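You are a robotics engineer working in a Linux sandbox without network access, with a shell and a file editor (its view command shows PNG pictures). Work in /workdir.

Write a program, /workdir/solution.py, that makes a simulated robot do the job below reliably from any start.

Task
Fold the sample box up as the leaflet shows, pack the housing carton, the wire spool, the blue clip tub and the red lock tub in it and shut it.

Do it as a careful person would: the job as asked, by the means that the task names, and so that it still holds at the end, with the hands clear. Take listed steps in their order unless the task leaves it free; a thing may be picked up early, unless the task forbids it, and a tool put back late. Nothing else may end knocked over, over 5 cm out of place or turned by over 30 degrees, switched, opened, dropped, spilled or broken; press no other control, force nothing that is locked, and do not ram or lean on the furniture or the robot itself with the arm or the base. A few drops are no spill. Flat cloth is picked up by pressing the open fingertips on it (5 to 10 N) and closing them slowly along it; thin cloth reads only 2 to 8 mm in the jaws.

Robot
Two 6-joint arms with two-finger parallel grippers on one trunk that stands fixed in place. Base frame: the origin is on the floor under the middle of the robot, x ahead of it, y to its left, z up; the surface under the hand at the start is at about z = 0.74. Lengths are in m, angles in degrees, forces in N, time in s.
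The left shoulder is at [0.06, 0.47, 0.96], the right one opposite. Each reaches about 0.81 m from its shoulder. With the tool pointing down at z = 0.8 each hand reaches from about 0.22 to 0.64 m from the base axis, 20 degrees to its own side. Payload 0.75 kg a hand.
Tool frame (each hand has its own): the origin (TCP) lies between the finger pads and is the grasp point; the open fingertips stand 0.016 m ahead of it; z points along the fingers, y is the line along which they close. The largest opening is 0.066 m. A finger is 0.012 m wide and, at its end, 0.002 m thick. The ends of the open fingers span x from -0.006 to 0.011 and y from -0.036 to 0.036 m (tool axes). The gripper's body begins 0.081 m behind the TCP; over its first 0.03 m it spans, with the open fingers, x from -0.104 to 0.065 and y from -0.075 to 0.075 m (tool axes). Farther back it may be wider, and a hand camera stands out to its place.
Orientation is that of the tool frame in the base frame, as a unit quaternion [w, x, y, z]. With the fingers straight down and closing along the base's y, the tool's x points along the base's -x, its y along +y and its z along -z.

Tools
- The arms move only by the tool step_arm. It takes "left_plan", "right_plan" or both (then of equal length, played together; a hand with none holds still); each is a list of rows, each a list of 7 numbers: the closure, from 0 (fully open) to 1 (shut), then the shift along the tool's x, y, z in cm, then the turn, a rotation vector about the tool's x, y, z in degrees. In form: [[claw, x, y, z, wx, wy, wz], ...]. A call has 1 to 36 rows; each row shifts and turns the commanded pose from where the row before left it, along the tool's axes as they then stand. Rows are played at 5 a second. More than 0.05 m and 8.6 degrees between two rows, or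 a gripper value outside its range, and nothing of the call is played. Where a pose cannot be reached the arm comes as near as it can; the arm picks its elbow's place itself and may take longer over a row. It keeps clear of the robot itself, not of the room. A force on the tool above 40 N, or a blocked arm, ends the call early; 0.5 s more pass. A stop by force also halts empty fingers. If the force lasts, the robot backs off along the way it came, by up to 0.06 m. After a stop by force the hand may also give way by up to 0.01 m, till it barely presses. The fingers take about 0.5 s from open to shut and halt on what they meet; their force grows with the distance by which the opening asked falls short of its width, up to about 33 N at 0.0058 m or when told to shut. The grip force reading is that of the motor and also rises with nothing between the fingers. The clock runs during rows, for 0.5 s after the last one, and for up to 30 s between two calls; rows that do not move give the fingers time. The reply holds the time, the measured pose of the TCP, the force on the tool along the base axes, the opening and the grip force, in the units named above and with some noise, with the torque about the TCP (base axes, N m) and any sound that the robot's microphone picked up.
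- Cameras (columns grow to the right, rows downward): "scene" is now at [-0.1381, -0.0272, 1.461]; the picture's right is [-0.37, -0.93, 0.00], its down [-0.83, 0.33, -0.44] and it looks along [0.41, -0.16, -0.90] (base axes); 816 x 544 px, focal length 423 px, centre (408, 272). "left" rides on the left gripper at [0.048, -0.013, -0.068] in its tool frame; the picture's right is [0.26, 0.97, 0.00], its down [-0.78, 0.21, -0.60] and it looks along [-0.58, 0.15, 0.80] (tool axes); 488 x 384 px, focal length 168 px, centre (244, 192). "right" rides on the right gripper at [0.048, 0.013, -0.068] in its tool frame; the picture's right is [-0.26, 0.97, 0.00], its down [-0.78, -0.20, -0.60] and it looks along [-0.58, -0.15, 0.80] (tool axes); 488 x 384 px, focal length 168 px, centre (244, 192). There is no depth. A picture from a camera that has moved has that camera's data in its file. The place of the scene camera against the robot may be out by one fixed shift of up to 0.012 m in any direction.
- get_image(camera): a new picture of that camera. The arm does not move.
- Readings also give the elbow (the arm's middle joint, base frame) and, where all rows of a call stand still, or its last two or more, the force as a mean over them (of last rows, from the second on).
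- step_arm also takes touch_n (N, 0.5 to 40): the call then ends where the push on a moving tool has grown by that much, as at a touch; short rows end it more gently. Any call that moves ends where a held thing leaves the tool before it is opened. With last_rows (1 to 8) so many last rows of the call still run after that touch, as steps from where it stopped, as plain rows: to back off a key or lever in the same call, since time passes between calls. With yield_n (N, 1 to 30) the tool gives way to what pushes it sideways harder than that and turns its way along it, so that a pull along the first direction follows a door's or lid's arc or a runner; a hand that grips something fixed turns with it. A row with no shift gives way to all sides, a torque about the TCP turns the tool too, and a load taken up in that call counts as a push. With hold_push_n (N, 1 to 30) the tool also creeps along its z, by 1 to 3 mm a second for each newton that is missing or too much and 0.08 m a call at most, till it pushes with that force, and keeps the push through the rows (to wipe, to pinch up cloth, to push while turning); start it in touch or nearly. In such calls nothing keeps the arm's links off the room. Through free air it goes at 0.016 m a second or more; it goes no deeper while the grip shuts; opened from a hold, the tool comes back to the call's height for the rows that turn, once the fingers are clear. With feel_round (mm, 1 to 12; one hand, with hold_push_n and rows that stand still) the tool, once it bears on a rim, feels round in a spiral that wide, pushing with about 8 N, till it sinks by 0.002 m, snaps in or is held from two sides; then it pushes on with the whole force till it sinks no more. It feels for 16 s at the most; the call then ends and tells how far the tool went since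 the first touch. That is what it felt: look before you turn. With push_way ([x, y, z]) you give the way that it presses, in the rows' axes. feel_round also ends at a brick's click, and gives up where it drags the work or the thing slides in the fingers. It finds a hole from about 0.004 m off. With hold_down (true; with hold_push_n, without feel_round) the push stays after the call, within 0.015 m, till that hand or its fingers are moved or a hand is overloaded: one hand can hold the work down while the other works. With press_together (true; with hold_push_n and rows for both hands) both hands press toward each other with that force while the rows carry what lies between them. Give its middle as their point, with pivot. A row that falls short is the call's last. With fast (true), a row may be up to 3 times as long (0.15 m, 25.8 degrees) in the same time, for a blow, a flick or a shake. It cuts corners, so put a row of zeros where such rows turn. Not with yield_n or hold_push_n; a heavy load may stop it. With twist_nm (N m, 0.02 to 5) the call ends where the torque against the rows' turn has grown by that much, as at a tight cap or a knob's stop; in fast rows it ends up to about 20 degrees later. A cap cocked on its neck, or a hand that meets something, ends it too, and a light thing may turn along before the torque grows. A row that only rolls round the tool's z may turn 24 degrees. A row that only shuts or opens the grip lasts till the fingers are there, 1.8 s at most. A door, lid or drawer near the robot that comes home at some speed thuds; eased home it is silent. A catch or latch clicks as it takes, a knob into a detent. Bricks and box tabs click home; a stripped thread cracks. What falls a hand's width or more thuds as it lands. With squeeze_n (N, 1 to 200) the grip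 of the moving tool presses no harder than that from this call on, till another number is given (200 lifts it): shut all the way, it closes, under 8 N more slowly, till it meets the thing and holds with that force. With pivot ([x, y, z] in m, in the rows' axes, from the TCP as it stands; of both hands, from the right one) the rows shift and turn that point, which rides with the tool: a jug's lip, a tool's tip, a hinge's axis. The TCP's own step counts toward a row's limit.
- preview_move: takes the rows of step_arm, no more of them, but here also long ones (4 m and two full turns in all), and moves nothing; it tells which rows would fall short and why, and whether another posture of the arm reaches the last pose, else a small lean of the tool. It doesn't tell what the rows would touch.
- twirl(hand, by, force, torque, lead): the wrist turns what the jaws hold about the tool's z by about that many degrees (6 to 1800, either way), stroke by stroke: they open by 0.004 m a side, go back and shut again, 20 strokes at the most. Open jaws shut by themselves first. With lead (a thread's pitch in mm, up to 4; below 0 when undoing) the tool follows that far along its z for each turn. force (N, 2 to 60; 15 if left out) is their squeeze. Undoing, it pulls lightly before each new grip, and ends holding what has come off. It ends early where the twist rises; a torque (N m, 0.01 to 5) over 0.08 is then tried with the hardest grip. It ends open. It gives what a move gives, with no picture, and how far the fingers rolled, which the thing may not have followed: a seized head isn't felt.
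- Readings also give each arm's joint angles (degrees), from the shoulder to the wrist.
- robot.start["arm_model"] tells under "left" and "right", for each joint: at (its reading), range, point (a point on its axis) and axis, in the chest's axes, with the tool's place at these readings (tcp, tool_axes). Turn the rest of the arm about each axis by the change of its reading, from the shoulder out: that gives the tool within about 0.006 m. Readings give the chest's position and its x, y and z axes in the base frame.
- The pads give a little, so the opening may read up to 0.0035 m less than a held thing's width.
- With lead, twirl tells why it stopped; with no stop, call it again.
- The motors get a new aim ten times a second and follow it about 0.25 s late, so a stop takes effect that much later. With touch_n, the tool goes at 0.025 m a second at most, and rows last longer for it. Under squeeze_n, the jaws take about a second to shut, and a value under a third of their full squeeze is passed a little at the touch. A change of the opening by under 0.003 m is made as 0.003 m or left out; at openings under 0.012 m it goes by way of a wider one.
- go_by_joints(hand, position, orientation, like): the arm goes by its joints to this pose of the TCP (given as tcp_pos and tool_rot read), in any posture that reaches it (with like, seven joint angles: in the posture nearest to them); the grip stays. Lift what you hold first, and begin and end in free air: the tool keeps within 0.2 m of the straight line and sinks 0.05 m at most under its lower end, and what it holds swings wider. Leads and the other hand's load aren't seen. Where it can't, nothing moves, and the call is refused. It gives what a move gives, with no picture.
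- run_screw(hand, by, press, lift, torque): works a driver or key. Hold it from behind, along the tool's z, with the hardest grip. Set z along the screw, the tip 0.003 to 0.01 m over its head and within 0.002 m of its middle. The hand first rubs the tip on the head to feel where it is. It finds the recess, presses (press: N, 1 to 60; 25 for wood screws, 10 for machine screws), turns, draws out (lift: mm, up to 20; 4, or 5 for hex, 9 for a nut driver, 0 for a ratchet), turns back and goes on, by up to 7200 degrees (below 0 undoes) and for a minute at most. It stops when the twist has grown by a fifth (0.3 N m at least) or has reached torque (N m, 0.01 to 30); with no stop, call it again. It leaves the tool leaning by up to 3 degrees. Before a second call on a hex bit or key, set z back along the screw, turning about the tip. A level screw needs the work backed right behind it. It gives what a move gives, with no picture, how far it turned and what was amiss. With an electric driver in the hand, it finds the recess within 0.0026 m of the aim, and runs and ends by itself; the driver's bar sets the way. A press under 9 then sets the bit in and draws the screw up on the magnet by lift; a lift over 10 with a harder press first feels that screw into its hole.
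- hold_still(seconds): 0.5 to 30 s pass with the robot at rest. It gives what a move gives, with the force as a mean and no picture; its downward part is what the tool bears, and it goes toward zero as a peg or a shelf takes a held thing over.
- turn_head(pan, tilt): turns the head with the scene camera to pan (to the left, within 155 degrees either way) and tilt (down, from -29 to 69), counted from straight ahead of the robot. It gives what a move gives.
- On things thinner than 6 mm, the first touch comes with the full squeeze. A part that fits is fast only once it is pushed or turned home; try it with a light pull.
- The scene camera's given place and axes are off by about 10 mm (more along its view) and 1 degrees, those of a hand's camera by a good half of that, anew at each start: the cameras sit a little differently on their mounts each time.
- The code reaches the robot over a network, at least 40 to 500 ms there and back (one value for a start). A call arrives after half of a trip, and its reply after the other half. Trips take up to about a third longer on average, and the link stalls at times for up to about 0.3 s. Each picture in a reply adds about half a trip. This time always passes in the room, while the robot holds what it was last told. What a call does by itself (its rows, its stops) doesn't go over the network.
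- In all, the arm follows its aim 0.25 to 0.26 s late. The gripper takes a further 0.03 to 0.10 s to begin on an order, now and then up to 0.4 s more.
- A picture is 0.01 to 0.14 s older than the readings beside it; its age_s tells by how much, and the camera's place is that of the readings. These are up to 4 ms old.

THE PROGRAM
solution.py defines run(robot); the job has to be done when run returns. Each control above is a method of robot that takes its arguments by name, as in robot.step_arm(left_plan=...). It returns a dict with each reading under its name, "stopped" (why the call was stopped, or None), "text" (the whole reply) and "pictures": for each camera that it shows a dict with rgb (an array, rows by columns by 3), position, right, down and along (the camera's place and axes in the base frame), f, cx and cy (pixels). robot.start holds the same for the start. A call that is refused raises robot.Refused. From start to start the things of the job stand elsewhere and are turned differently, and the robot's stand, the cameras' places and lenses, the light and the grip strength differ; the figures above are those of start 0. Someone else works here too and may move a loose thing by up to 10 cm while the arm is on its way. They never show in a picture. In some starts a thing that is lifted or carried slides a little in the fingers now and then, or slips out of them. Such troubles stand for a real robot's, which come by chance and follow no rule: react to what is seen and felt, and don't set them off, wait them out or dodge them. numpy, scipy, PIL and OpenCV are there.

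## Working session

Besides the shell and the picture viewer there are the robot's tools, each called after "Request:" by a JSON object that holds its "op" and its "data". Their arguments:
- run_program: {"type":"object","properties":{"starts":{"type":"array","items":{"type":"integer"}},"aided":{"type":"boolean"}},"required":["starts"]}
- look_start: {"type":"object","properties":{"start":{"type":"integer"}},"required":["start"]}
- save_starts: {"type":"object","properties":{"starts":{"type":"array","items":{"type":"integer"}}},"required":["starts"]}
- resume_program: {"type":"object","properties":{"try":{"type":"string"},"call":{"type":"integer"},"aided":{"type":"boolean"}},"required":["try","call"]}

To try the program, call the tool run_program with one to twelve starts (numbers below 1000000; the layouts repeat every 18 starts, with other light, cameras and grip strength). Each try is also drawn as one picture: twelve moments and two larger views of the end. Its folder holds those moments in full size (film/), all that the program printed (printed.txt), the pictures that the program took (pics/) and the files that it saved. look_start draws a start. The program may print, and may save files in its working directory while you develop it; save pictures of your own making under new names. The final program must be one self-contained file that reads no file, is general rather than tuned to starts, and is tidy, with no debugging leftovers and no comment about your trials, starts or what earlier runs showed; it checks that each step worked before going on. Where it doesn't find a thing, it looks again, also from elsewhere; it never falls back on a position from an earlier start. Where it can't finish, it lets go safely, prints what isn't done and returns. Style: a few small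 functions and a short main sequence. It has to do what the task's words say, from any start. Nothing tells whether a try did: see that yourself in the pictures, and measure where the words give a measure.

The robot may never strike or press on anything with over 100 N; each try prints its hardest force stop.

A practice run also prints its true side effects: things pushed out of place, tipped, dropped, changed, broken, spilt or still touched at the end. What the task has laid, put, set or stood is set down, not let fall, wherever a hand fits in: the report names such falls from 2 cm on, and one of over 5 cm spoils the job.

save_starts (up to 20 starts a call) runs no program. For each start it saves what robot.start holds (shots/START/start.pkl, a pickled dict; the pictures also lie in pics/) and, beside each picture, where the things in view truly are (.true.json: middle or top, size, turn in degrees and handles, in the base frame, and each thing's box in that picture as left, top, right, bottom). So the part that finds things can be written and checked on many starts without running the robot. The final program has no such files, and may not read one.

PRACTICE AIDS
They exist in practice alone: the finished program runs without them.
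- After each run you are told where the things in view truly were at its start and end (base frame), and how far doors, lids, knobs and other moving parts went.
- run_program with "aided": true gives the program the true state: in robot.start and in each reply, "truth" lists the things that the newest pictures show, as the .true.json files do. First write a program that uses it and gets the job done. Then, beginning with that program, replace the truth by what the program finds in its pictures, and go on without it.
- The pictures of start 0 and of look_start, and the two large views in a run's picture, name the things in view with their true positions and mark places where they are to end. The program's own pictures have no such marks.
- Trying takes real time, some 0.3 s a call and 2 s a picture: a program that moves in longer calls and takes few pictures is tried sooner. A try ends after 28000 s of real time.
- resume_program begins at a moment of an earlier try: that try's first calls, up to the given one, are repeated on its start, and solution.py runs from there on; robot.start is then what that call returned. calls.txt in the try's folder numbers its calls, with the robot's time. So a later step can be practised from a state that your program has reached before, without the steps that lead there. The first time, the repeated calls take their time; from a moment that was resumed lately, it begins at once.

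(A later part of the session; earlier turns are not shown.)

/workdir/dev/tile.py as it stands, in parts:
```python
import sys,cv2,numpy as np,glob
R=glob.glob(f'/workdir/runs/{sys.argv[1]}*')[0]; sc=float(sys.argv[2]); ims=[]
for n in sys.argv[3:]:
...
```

View /workdir/v/a.png

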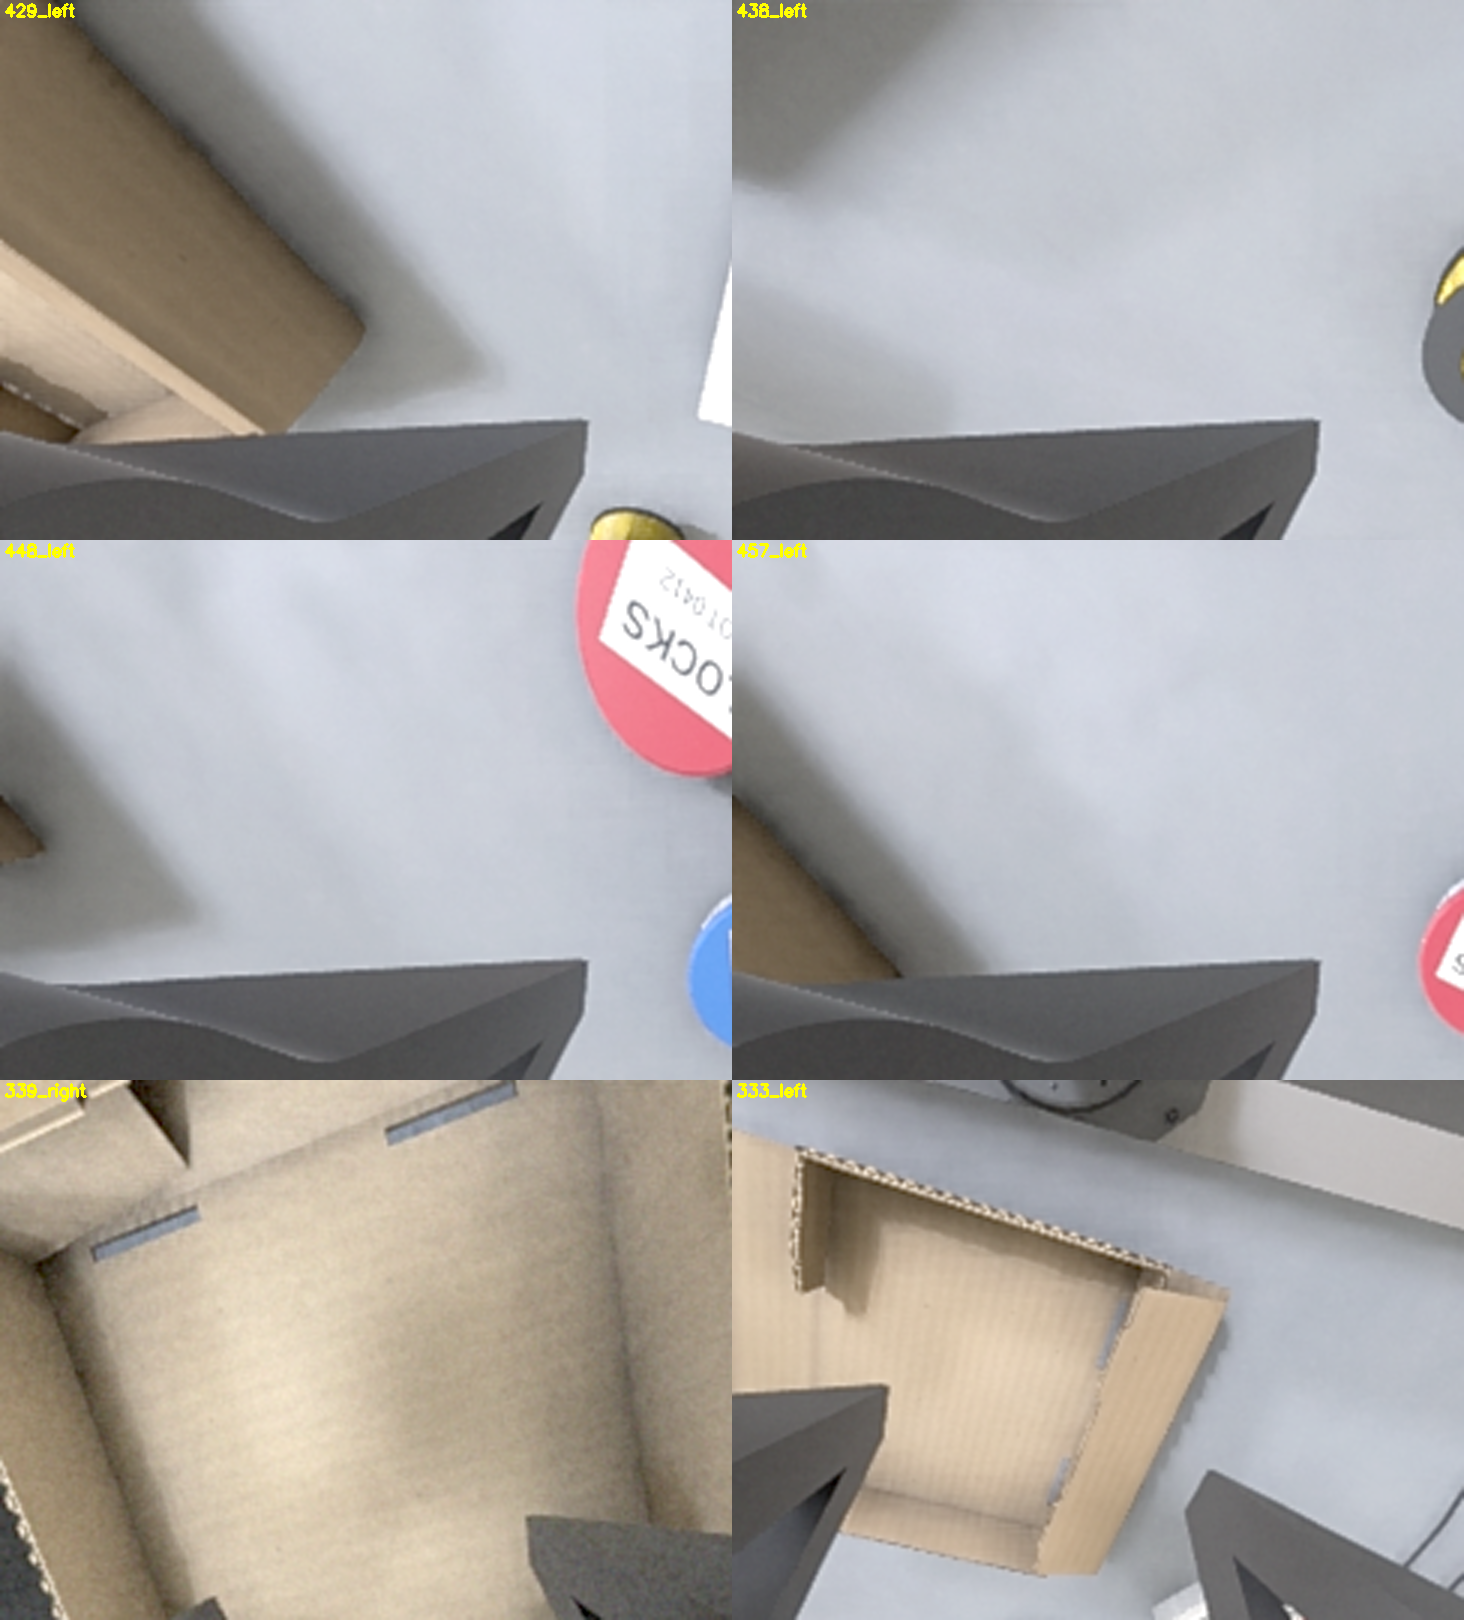

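```bash
cd /workdir; ls runs/079_start59/film; cat > dev/ends.py <<'P'
import sys,cv2,numpy as np,glob,os
rows=[]
for R in sorted(glob.glob(f'/workdir/runs/{sys.argv[1]}*'),key=lambda r:int(r.split('start')[1])):
    if len(sys.argv)>2 and R.split('start')[1] not in sys.argv[2:]: continue
    key=lambda f:int(os.path.basename(f).split('_')[0])
    L=sorted(glob.glob(R+'/pics/*_left.png'),key=key)[-1]; Rr=sorted(glob.glob(R+'/pics/*_right.png'),key=key)[-1]
    F=sorted(glob.glob(R+'/film/*'))
    a=cv2.resize(cv2.imread(L)[40:230,130:380],(395,300),interpolation=cv2.INTER_CUBIC); b=cv2.resize(cv2.imread(Rr)[:130,150:440],(669,300),interpolation=cv2.INTER_CUBIC)
    f=cv2.imread(R+'/film.png')[600:1000,20:620]; c=cv2.imread([x for x in F if 'end' not in x][-1]); H,W=c.shape[:2]
    c=cv2.resize(c[int(H*.33):int(H*.66),int(W*.36):int(W*.66)],(409,300),interpolation=cv2.INTER_CUBIC)
    im=(255*(np.hstack([a,b,c])/255.)**.75).astype('u1'); cv2.putText(im,R.split('_')[-1],(4,16),0,.55,(0,255,255),2); rows.append(im)
cv2.imwrite('/workdir/v/a.png',np.vstack(rows))
P
python3 dev/ends.py 079
```

```text
00_0s.png
01_52s.png
02_68s.png
03_122s.png
04_190s.png
05_286s.png
06_338s.png
07_481s.png
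08_580s.png
09_702s.png
10_787s.png
11_905s.png
```

View /workdir/v/a.png

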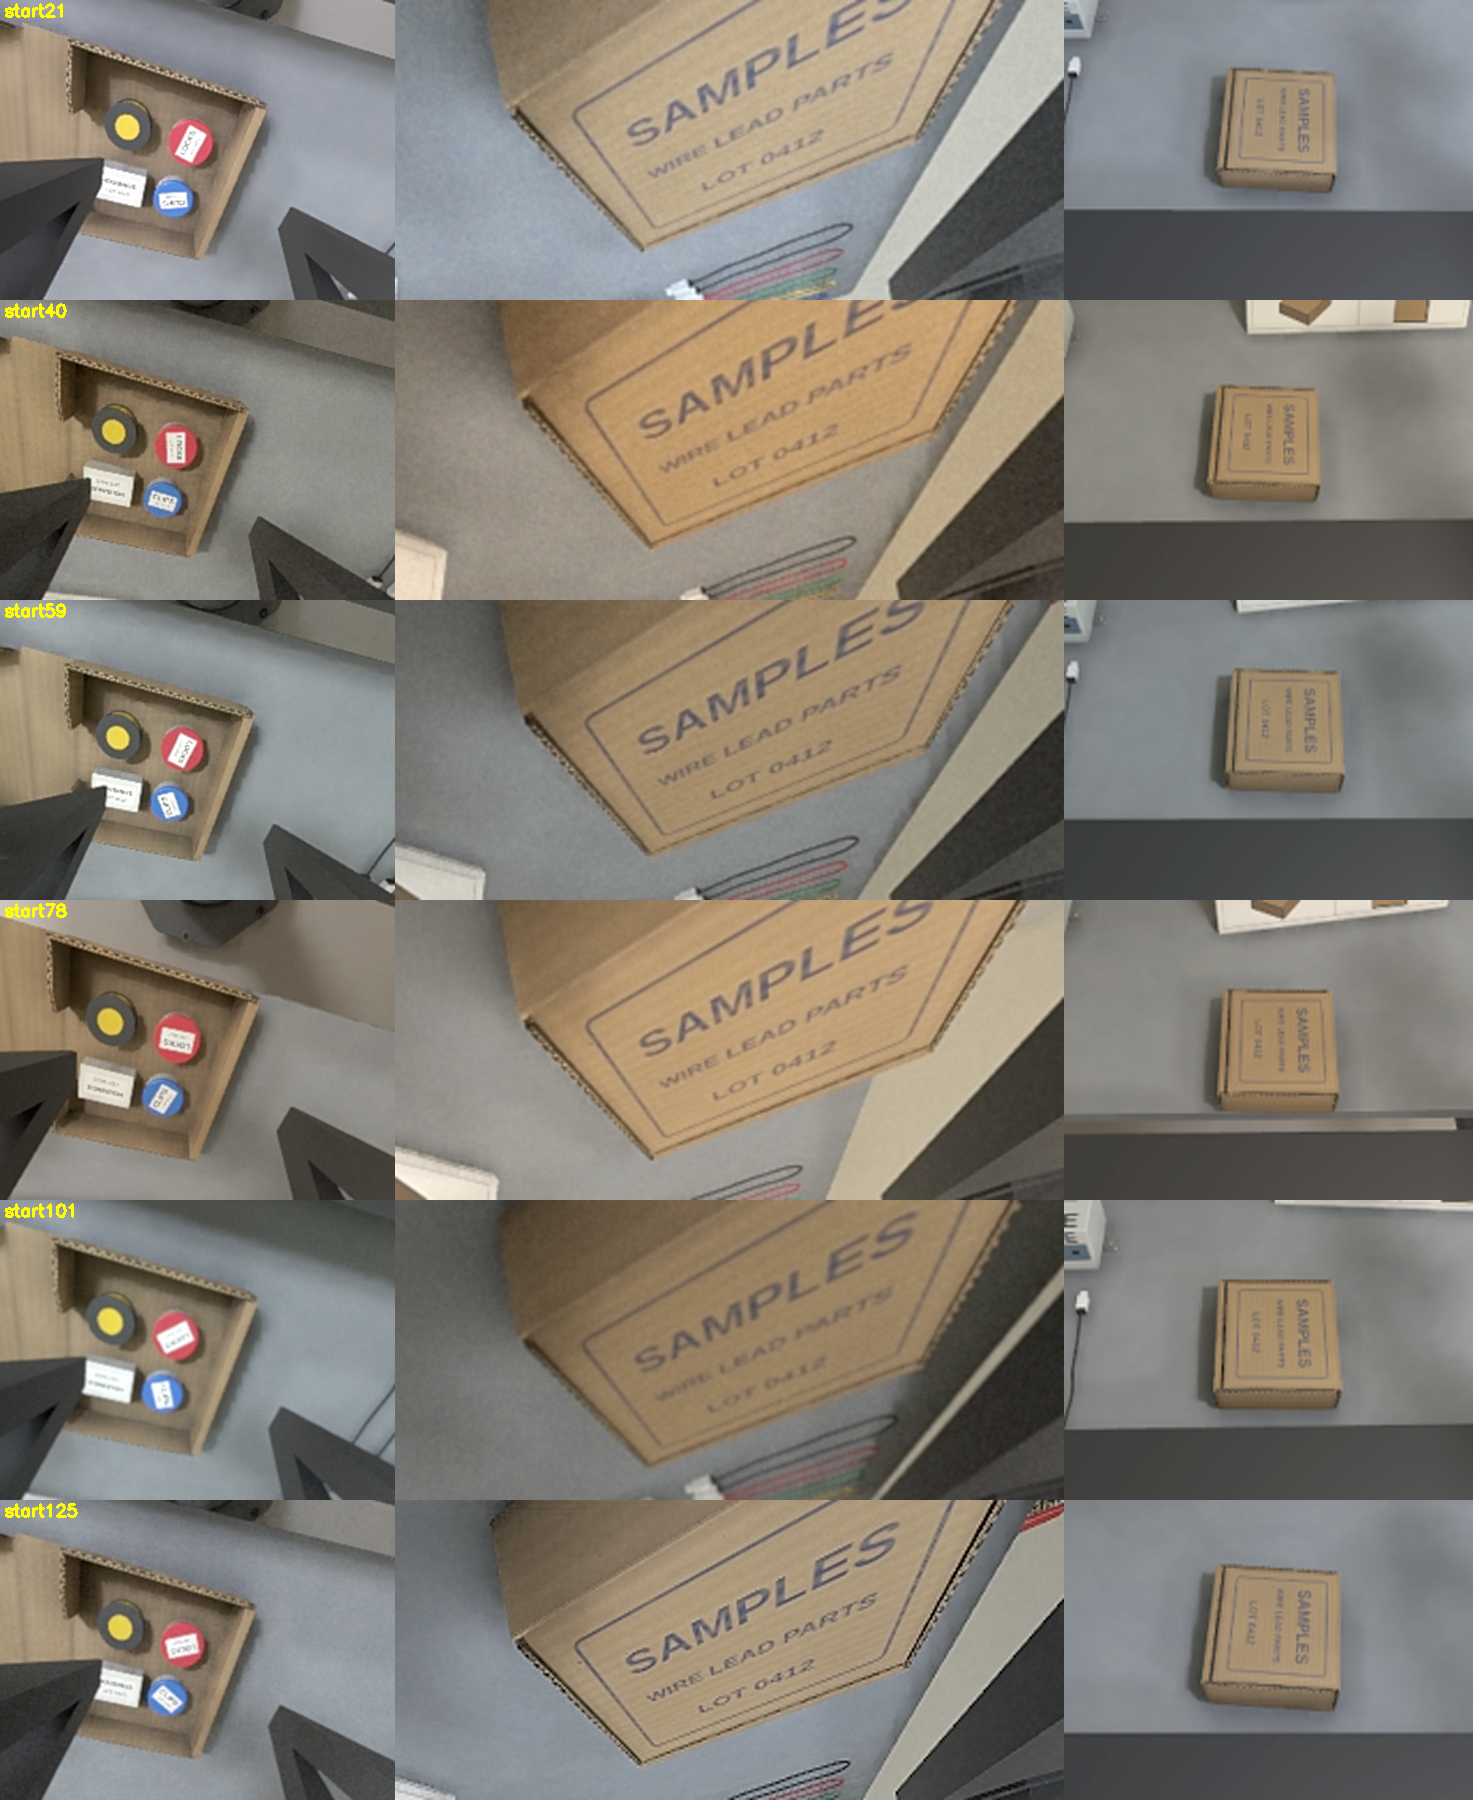

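Request:
{"op": "run_program", "data": {"starts": [182,243,304,360,445,554]}}

```text
start 182: the program ran to its end; ended at 872 s after 402 calls; force stops 0; side effects: none; picture: runs/080_start182/film.png
truly, at the start (base frame, m): sample box middle [0.5, -0.327, 0.741], turned 139.0 degrees; housing carton middle [0.476, 0.084, 0.751], turned -108.0 degrees; sample box inside top [0.499, -0.328, 0.743], turned 139.0 degrees; wire spool middle [0.47, -0.047, 0.751], turned 18.0 degrees; blue clip tub middle [0.369, 0.044, 0.751], turned -155.0 degrees; red lock tub middle [0.601, -0.091, 0.751], turned 124.0 degrees; sample box right back ear middle [0.348, -0.334, 0.741], turned to 0.0 degrees (shut 90.0, open 0.0); sample box right side middle [0.417, -0.255, 0.741], turned to 0.0 degrees (shut 90.0, open 0.0); sample box back wall middle [0.431, -0.406, 0.741], turned to -0.0 degrees (shut 90.0, open 0.0); sample box right lid wing middle [0.288, -0.419, 0.741], turned to 0.0 degrees (shut 90.0, open 0.0); sample box lid middle [0.366, -0.482, 0.741], turned to -0.0 degrees (shut 90.0, open 0.0); sample box right front ear middle [0.487, -0.174, 0.741], turned to -0.0 degrees (shut 90.0, open 0.0); sample box front wall middle [0.569, -0.247, 0.741], turned to -0.0 degrees (shut 90.0, open 0.0); sample box left back ear middle [0.515, -0.478, 0.741], turned to 0.0 degrees (shut 90.0, open 0.0); sample box left side middle [0.583, -0.399, 0.741], turned to 0.0 degrees (shut 90.0, open 0.0); black test lead middle [0.448, 0.229, 0.743]
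truly, at the end (base frame, m): sample box middle [0.38, -0.017, 0.741], turned 180.0 degrees; housing carton middle [0.41, -0.046, 0.754], turned -89.0 degrees; sample box inside top [0.38, -0.019, 0.743], turned 180.0 degrees; wire spool middle [0.347, -0.05, 0.754], turned -22.0 degrees; blue clip tub middle [0.41, 0.014, 0.754], turned 169.0 degrees; red lock tub middle [0.347, 0.012, 0.754], turned 179.0 degrees; red test lead middle [0.448, 0.327, 0.743]; black test lead middle [0.448, 0.229, 0.743]
truly, parts that move: sample box right back ear turns from 90 (shut) to 0 (open) degrees: 0 at the start, -22.9 to 157.7 on the way, 89.4 at the end; sample box right side turns from 90 (shut) to 0 (open) degrees: 0 at the start, 0 to 146.3 on the way, 89.2 at the end; sample box back wall turns from 90 (shut) to 0 (open) degrees: -0 at the start, -3.4 to 90.5 on the way, 87.3 at the end; sample box right lid wing turns from 90 (shut) to 0 (open) degrees: 0 at the start, 0 to 148 on the way, 87.7 at the end; sample box lid turns from 90 (shut) to 0 (open) degrees: -0 at the start, -8.2 to 92.7 on the way, 92.7 at the end; sample box right front ear turns from 90 (shut) to 0 (open) degrees: -0 at the start, -22.6 to 145.4 on the way, 89.6 at the end; sample box front wall turns from 90 (shut) to 0 (open) degrees: -0 at the start, -3.2 to 91.2 on the way, 89.4 at the end; sample box left back ear turns from 90 (shut) to 0 (open) degrees: 0 at the start, -7.1 to 153.8 on the way, 89.4 at the end
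Trouble: a finger came down on the housing carton
The box is folded, packed and shut.

start 243: the program ran to its end; ended at 1100 s after 458 calls; force stops 0; side effects: none; picture: runs/080_start243/film.png
truly, at the start (base frame, m): sample box middle [0.444, -0.294, 0.741], turned 145.0 degrees; housing carton middle [0.302, 0.057, 0.751], turned 2.0 degrees; sample box inside top [0.443, -0.295, 0.743], turned 145.0 degrees; wire spool middle [0.538, -0.026, 0.751], turned -67.0 degrees; blue clip tub middle [0.299, 0.18, 0.751], turned -149.0 degrees; red lock tub middle [0.502, 0.11, 0.751], turned -172.0 degrees; sample box right side middle [0.353, -0.231, 0.741], turned to 0.0 degrees (shut 90.0, open 0.0); sample box front wall middle [0.504, -0.208, 0.741], turned to -0.0 degrees (shut 90.0, open 0.0); sample box right front ear middle [0.415, -0.143, 0.741], turned to -0.0 degrees (shut 90.0, open 0.0); sample box wall top middle [0.519, -0.186, 0.741], turned to -0.0 degrees (shut 90.0, open 0.0); sample box inner wall middle [0.534, -0.164, 0.741], turned to 0.0 degrees (shut 90.0, open 0.0); sample box back wall middle [0.383, -0.38, 0.741], turned to -0.0 degrees (shut 90.0, open 0.0); sample box right back ear middle [0.294, -0.317, 0.741], turned to 0.0 degrees (shut 90.0, open 0.0); sample box left side middle [0.534, -0.357, 0.741], turned to 0.0 degrees (shut 90.0, open 0.0); sample box left front ear middle [0.595, -0.269, 0.741], turned to -0.0 degrees (shut 90.0, open 0.0); black lead plug middle [0.417, 0.256, 0.746], turned -90.0 degrees
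truly, at the end (base frame, m): sample box middle [0.339, -0.027, 0.741], turned -178.0 degrees; housing carton middle [0.369, -0.064, 0.754], turned -86.0 degrees; sample box inside top [0.339, -0.028, 0.743], turned -178.0 degrees; wire spool middle [0.304, -0.065, 0.754], turned -109.0 degrees; blue clip tub middle [0.367, 0.002, 0.754], turned 173.0 degrees; red lock tub middle [0.303, 0.0, 0.754], turned 139.0 degrees; red test lead middle [0.298, 0.377, 0.743]; black test lead middle [0.298, 0.279, 0.743]; red lead plug middle [0.417, 0.4, 0.746], turned -90.0 degrees; green lead plug middle [0.417, 0.452, 0.746], turned -90.0 degrees; red lead plug middle [0.417, 0.354, 0.746], turned -90.0 degrees; black lead plug middle [0.417, 0.302, 0.746], turned -90.0 degrees; black lead plug middle [0.417, 0.256, 0.746], turned -90.0 degrees; orange t-shirt middle [0.36, -0.699, 0.769], its own corners (two of the hem, then the upper outer ends) [[0.307, -0.717, 0.741], [0.319, -0.654, 0.741], [0.352, -0.594, 0.746], [0.407, -0.721, 0.745]], the middle of its top edge [0.35, -0.644, 0.767], 21% lying open; sample box right back ear middle [0.281, -0.107, 0.765], turned to 90.0 degrees (shut 90.0, open 0.0); sample box back wall middle [0.342, -0.109, 0.765], turned to 87.6 degrees (shut 90.0, open 0.0)
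truly, parts that move: sample box right side turns from 90 (shut) to 0 (open) degrees: 0 at the start, -0.2 to 146.4 on the way, 89.2 at the end; sample box front wall turns from 90 (shut) to 0 (open) degrees: -0 at the start, -1 to 90.9 on the way, 89.4 at the end; sample box right front ear turns from 90 (shut) to 0 (open) degrees: -0 at the start, -22.9 to 146.1 on the way, 89.6 at the end; sample box wall top turns from 90 (shut) to 0 (open) degrees: -0 at the start, -0.3 to 97.4 on the way, 90.2 at the end; sample box inner wall turns from 90 (shut) to 0 (open) degrees: 0 at the start, 0 to 108.3 on the way, 89 at the end; sample box back wall turns from 90 (shut) to 0 (open) degrees: -0 at the start, -2.2 to 90.5 on the way, 87.6 at the end; sample box right back ear turns from 90 (shut) to 0 (open) degrees: 0 at the start, -23.3 to 156.9 on the way, 90 at the end; sample box left side turns from 90 (shut) to 0 (open) degrees: 0 at the start, 0 to 142.2 on the way, 89.3 at the end
Trouble: the left hand lost the card
Trouble: the hand missed the housing carton
The box is folded, packed and shut.

start 304: the program ran to its end; ended at 872 s after 395 calls; force stops 1, the hardest at 40 N; side effects: none; picture: runs/080_start304/film.png
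truly, at the start (base frame, m): sample box middle [0.439, -0.238, 0.741], turned -179.0 degrees; housing carton middle [0.324, 0.112, 0.751], turned 1.0 degrees; sample box inside top [0.439, -0.24, 0.743], turned -179.0 degrees; wire spool middle [0.447, 0.015, 0.751], turned 144.0 degrees; blue clip tub middle [0.585, -0.027, 0.751], turned 80.0 degrees; red lock tub middle [0.618, 0.085, 0.751], turned 84.0 degrees; sample box back wall middle [0.441, -0.343, 0.741], turned to -0.0 degrees (shut 90.0, open 0.0); sample box right back ear middle [0.331, -0.345, 0.741], turned to 0.0 degrees (shut 90.0, open 0.0); sample box right side middle [0.329, -0.24, 0.741], turned to 0.0 degrees (shut 90.0, open 0.0); sample box lid middle [0.443, -0.443, 0.741], turned to 0.0 degrees (shut 90.0, open 0.0); sample box right lid wing middle [0.343, -0.448, 0.741], turned to 0.0 degrees (shut 90.0, open 0.0); sample box left back ear middle [0.551, -0.341, 0.741], turned to 0.0 degrees (shut 90.0, open 0.0); sample box inner wall middle [0.436, -0.08, 0.741], turned to 0.0 degrees (shut 90.0, open 0.0); sample box left side middle [0.549, -0.236, 0.741], turned to 0.0 degrees (shut 90.0, open 0.0); sample box front wall middle [0.437, -0.133, 0.741], turned to -0.0 degrees (shut 90.0, open 0.0); black test lead middle [0.398, 0.229, 0.743]
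truly, at the end (base frame, m): sample box middle [0.338, -0.028, 0.741], turned 178.0 degrees; housing carton middle [0.367, -0.061, 0.754], turned -91.0 degrees; sample box inside top [0.337, -0.03, 0.743], turned 178.0 degrees; wire spool middle [0.303, -0.06, 0.754], turned 102.0 degrees; blue clip tub middle [0.371, 0.004, 0.754], turned 127.0 degrees; red lock tub middle [0.306, 0.003, 0.754], turned 28.0 degrees; red test lead middle [0.398, 0.327, 0.743]; black test lead middle [0.398, 0.229, 0.743]; green lead plug middle [0.517, 0.402, 0.746], turned -90.0 degrees; red lead plug middle [0.517, 0.35, 0.746], turned -90.0 degrees; sample box right back ear middle [0.275, -0.105, 0.765], turned to 89.4 degrees (shut 90.0, open 0.0); sample box back wall middle [0.335, -0.111, 0.765], turned to 87.3 degrees (shut 90.0, open 0.0)
truly, parts that move: sample box back wall turns from 90 (shut) to 0 (open) degrees: -0 at the start, -3.4 to 90.5 on the way, 87.3 at the end; sample box right back ear turns from 90 (shut) to 0 (open) degrees: 0 at the start, -24.7 to 157.6 on the way, 89.4 at the end; sample box right side turns from 90 (shut) to 0 (open) degrees: 0 at the start, 0 to 146.9 on the way, 89.2 at the end; sample box lid turns from 90 (shut) to 0 (open) degrees: 0 at the start, -10.6 to 92.7 on the way, 92.7 at the end; sample box right lid wing turns from 90 (shut) to 0 (open) degrees: 0 at the start, 0 to 147.4 on the way, 87.6 at the end; sample box left back ear turns from 90 (shut) to 0 (open) degrees: 0 at the start, -14.4 to 154.3 on the way, 89.4 at the end; sample box inner wall turns from 90 (shut) to 0 (open) degrees: 0 at the start, 0 to 109.7 on the way, 90.1 at the end; sample box left side turns from 90 (shut) to 0 (open) degrees: 0 at the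 start, 0 to 143 on the way, 89.2 at the end
The box is folded, packed and shut.

start 360: the program ran to its end; ended at 1018 s after 449 calls; force stops 0; side effects: none; picture: runs/080_start360/film.png
truly, at the start (base frame, m): sample box middle [0.339, -0.216, 0.741], turned -167.0 degrees; housing carton middle [0.286, 0.046, 0.751], turned -101.0 degrees; sample box inside top [0.34, -0.218, 0.743], turned -167.0 degrees; wire spool middle [0.492, 0.062, 0.751], turned -16.0 degrees; blue clip tub middle [0.525, -0.127, 0.751], turned 113.0 degrees; red lock tub middle [0.368, 0.114, 0.751], turned 20.0 degrees; sample box back wall middle [0.363, -0.319, 0.741], turned to -0.0 degrees (shut 90.0, open 0.0); sample box left side middle [0.447, -0.192, 0.741], turned to 0.0 degrees (shut 90.0, open 0.0); sample box front wall middle [0.316, -0.114, 0.741], turned to -0.0 degrees (shut 90.0, open 0.0); sample box inner wall middle [0.304, -0.062, 0.741], turned to 0.0 degrees (shut 90.0, open 0.0); sample box right side middle [0.232, -0.241, 0.741], turned to 0.0 degrees (shut 90.0, open 0.0); sample box left back ear middle [0.47, -0.294, 0.741], turned to 0.0 degrees (shut 90.0, open 0.0); sample box wall top middle [0.31, -0.087, 0.741], turned to -0.0 degrees (shut 90.0, open 0.0); sample box left front ear middle [0.423, -0.087, 0.741], turned to -0.0 degrees (shut 90.0, open 0.0); sample box right back ear middle [0.256, -0.343, 0.741], turned to 0.0 degrees (shut 90.0, open 0.0); sample box right front ear middle [0.208, -0.136, 0.741], turned to -0.0 degrees (shut 90.0, open 0.0)
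truly, at the end (base frame, m): sample box middle [0.343, -0.031, 0.741], turned 179.0 degrees; housing carton middle [0.374, -0.061, 0.754], turned -91.0 degrees; sample box inside top [0.343, -0.033, 0.743], turned 179.0 degrees; wire spool middle [0.308, -0.063, 0.754], turned -63.0 degrees; blue clip tub middle [0.375, 0.002, 0.754], turned 165.0 degrees; red lock tub middle [0.311, 0.003, 0.754], turned -20.0 degrees; red test lead middle [0.348, 0.327, 0.743]; black test lead middle [0.348, 0.229, 0.743]; green lead plug middle [0.467, 0.402, 0.746], turned -90.0 degrees; red lead plug middle [0.467, 0.35, 0.746], turned -90.0 degrees; red lead plug middle [0.467, 0.304, 0.746], turned -90.0 degrees; black lead plug middle [0.467, 0.252, 0.746], turned -90.0 degrees; sample box right back ear middle [0.281, -0.108, 0.765], turned to 89.6 degrees (shut 90.0, open 0.0); sample box back wall middle [0.341, -0.114, 0.765], turned to 87.3 degrees (shut 90.0, open 0.0)
truly, parts that move: sample box back wall turns from 90 (shut) to 0 (open) degrees: -0 at the start, -3.2 to 90.5 on the way, 87.3 at the end; sample box left side turns from 90 (shut) to 0 (open) degrees: 0 at the start, 0 to 141.5 on the way, 89.2 at the end; sample box front wall turns from 90 (shut) to 0 (open) degrees: -0 at the start, -1.3 to 91.5 on the way, 89.4 at the end; sample box inner wall turns from 90 (shut) to 0 (open) degrees: 0 at the start, 0 to 109.6 on the way, 91.4 at the end; sample box right side turns from 90 (shut) to 0 (open) degrees: 0 at the start, 0 to 145.9 on the way, 89.2 at the end; sample box left back ear turns from 90 (shut) to 0 (open) degrees: 0 at the start, -11.3 to 156.1 on the way, 89.6 at the end; sample box wall top turns from 90 (shut) to 0 (open) degrees: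 -0 at the start, -0.3 to 97.5 on the way, 87.7 at the end; sample box left front ear turns from 90 (shut) to 0 (open) degrees: -0 at the start, -11 to 142.9 on the way, 89.6 at the end
Trouble: the left hand lost the card
The box is folded, packed and shut.

start 445: the program ran to its end; ended at 907 s after 417 calls; force stops 0; side effects: none; picture: runs/080_start445/film.png
truly, at the start (base frame, m): sample box middle [0.341, -0.224, 0.741], turned 162.0 degrees; housing carton middle [0.438, 0.169, 0.751], turned 164.0 degrees; sample box inside top [0.34, -0.225, 0.743], turned 162.0 degrees; wire spool middle [0.418, 0.062, 0.751], turned 60.0 degrees; blue clip tub middle [0.501, 0.067, 0.751], turned 32.0 degrees; red lock tub middle [0.292, 0.16, 0.751], turned 157.0 degrees; black test lead middle [0.348, 0.279, 0.743]; black lead plug middle [0.467, 0.256, 0.746], turned -90.0 degrees; sample box front wall middle [0.373, -0.124, 0.741], turned to -0.0 degrees (shut 90.0, open 0.0); sample box right front ear middle [0.269, -0.087, 0.741], turned to -0.0 degrees (shut 90.0, open 0.0); sample box right side middle [0.236, -0.189, 0.741], turned to 0.0 degrees (shut 90.0, open 0.0); sample box wall top middle [0.382, -0.098, 0.741], turned to -0.0 degrees (shut 90.0, open 0.0); black lead plug middle [0.467, 0.302, 0.746], turned -90.0 degrees; sample box inner wall middle [0.39, -0.073, 0.741], turned to 0.0 degrees (shut 90.0, open 0.0); red test lead middle [0.348, 0.377, 0.743]; sample box left front ear middle [0.479, -0.156, 0.741], turned to -0.0 degrees (shut 90.0, open 0.0)
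truly, at the end (base frame, m): sample box middle [0.328, -0.028, 0.741], turned -180.0 degrees; housing carton middle [0.36, -0.063, 0.754], turned 89.0 degrees; sample box inside top [0.328, -0.03, 0.743], turned -180.0 degrees; wire spool middle [0.294, -0.062, 0.754], turned 59.0 degrees; blue clip tub middle [0.36, 0.001, 0.754], turned -15.0 degrees; red lock tub middle [0.295, 0.002, 0.754], turned 123.0 degrees; red test lead middle [0.348, 0.377, 0.743]; black test lead middle [0.348, 0.279, 0.743]; red lead plug middle [0.467, 0.4, 0.746], turned -90.0 degrees; green lead plug middle [0.467, 0.452, 0.746], turned -90.0 degrees; red lead plug middle [0.467, 0.354, 0.746], turned -90.0 degrees; black lead plug middle [0.467, 0.302, 0.746], turned -90.0 degrees; black lead plug middle [0.467, 0.256, 0.746], turned -90.0 degrees; sample box right back ear middle [0.268, -0.107, 0.765], turned to 90.0 degrees (shut 90.0, open 0.0); orange t-shirt middle [0.411, -0.699, 0.77], its own corners (two of the hem, then the upper outer ends) [[0.357, -0.717, 0.741], [0.369, -0.654, 0.741], [0.398, -0.603, 0.741], [0.457, -0.721, 0.745]], the middle of its top edge [0.4, -0.646, 0.771], 21% lying open; sample box back wall middle [0.328, -0.111, 0.765], turned to 87.9 degrees (shut 90.0, open 0.0)
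truly, parts that move: sample box front wall turns from 90 (shut) to 0 (open) degrees: -0 at the start, -2.2 to 91.2 on the way, 89.4 at the end; sample box right front ear turns from 90 (shut) to 0 (open) degrees: -0 at the start, -20.6 to 145.6 on the way, 89.6 at the end; sample box right side turns from 90 (shut) to 0 (open) degrees: 0 at the start, 0 to 145.5 on the way, 89.3 at the end; sample box wall top turns from 90 (shut) to 0 (open) degrees: -0 at the start, -0.4 to 97.3 on the way, 89.7 at the end; sample box inner wall turns from 90 (shut) to 0 (open) degrees: 0 at the start, 0 to 108 on the way, 89.5 at the end; sample box left front ear turns from 90 (shut) to 0 (open) degrees: -0 at the start, -11.3 to 143.4 on the way, 89.6 at the end; sample box back wall turns from 90 (shut) to 0 (open) degrees: -0 at the start, -2.2 to 90.5 on the way, 87.9 at the end; sample box left side turns from 90 (shut) to 0 (open) degrees: 0 at the start, 0 to 141.7 on the way, 89.3 at the end
Trouble: the left hand lost the card
The box is folded, packed and shut.

start 554: the program ran to its end; ended at 930 s after 421 calls; force stops 0; side effects: none; picture: runs/080_start554/film.png
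truly, at the start (base frame, m): sample box middle [0.377, -0.211, 0.741], turned 145.0 degrees; housing carton middle [0.513, 0.103, 0.751], turned -119.0 degrees; sample box inside top [0.376, -0.212, 0.743], turned 145.0 degrees; wire spool middle [0.378, 0.039, 0.751], turned 30.0 degrees; blue clip tub middle [0.432, 0.174, 0.751], turned -150.0 degrees; red lock tub middle [0.276, 0.058, 0.751], turned 143.0 degrees; black lead plug middle [0.467, 0.256, 0.746], turned -90.0 degrees; black test lead middle [0.348, 0.279, 0.743]; sample box left side middle [0.468, -0.274, 0.741], turned to 0.0 degrees (shut 90.0, open 0.0); sample box back wall middle [0.317, -0.297, 0.741], turned to -0.0 degrees (shut 90.0, open 0.0); sample box left back ear middle [0.408, -0.36, 0.741], turned to 0.0 degrees (shut 90.0, open 0.0); black lead plug middle [0.467, 0.302, 0.746], turned -90.0 degrees; sample box front wall middle [0.437, -0.125, 0.741], turned to -0.0 degrees (shut 90.0, open 0.0); sample box left front ear middle [0.529, -0.186, 0.741], turned to -0.0 degrees (shut 90.0, open 0.0); sample box right side middle [0.287, -0.148, 0.741], turned to 0.0 degrees (shut 90.0, open 0.0); red lead plug middle [0.467, 0.354, 0.746], turned -90.0 degrees
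truly, at the end (base frame, m): sample box middle [0.341, -0.035, 0.741], turned 177.0 degrees; housing carton middle [0.369, -0.068, 0.754], turned -93.0 degrees; sample box inside top [0.341, -0.037, 0.743], turned 177.0 degrees; wire spool middle [0.304, -0.068, 0.754], turned -9.0 degrees; blue clip tub middle [0.372, -0.007, 0.754], turned 156.0 degrees; red lock tub middle [0.308, -0.004, 0.754], turned 113.0 degrees; red test lead middle [0.348, 0.377, 0.743]; black test lead middle [0.348, 0.279, 0.743]; red lead plug middle [0.467, 0.4, 0.746], turned -90.0 degrees; green lead plug middle [0.467, 0.452, 0.746], turned -90.0 degrees; red lead plug middle [0.467, 0.354, 0.746], turned -90.0 degrees; black lead plug middle [0.467, 0.302, 0.746], turned -90.0 degrees; black lead plug middle [0.467, 0.256, 0.746], turned -90.0 degrees; sample box right back ear middle [0.276, -0.11, 0.765], turned to 89.4 degrees (shut 90.0, open 0.0); sample box back wall middle [0.336, -0.118, 0.765], turned to 87.3 degrees (shut 90.0, open 0.0); orange t-shirt middle [0.411, -0.699, 0.77], its own corners (two of the hem, then the upper outer ends) [[0.357, -0.717, 0.741], [0.369, -0.654, 0.741], [0.398, -0.603, 0.741], [0.457, -0.721, 0.745]], the middle of its top edge [0.4, -0.646, 0.771], 21% lying open
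truly, parts that move: sample box left side turns from 90 (shut) to 0 (open) degrees: 0 at the start, 0 to 142.3 on the way, 89.2 at the end; sample box back wall turns from 90 (shut) to 0 (open) degrees: -0 at the start, -2.7 to 90.5 on the way, 87.3 at the end; sample box left back ear turns from 90 (shut) to 0 (open) degrees: 0 at the start, -12.9 to 155.2 on the way, 89.4 at the end; sample box front wall turns from 90 (shut) to 0 (open) degrees: -0 at the start, -1.9 to 90.9 on the way, 89.4 at the end; sample box left front ear turns from 90 (shut) to 0 (open) degrees: -0 at the start, -12.6 to 143.1 on the way, 89.6 at the end; sample box right side turns from 90 (shut) to 0 (open) degrees: 0 at the start, 0 to 146 on the way, 89.2 at the end; sample box right back ear turns from 90 (shut) to 0 (open) degrees: 0 at the start, -22.3 to 158.1 on the way, 89.4 at the end; sample box lid turns from 90 (shut) to 0 (open) degrees: -0 at the start, -12.3 to 92.7 on the way, 92.7 at the end
The box is folded, packed and shut.
```

```bash
cd /workdir && md5sum solution.py keep/v2.py && python3 dev/ends.py 080 && ls -la v/a.png
```

```text
9a953cbb452c1923ba4fdb8d751f1cfe  solution.py
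9a953cbb452c1923ba4fdb8d751f1cfe  keep/v2.py
-rw-r--r-- 1 agent agent 2804036 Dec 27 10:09 v/a.png
```

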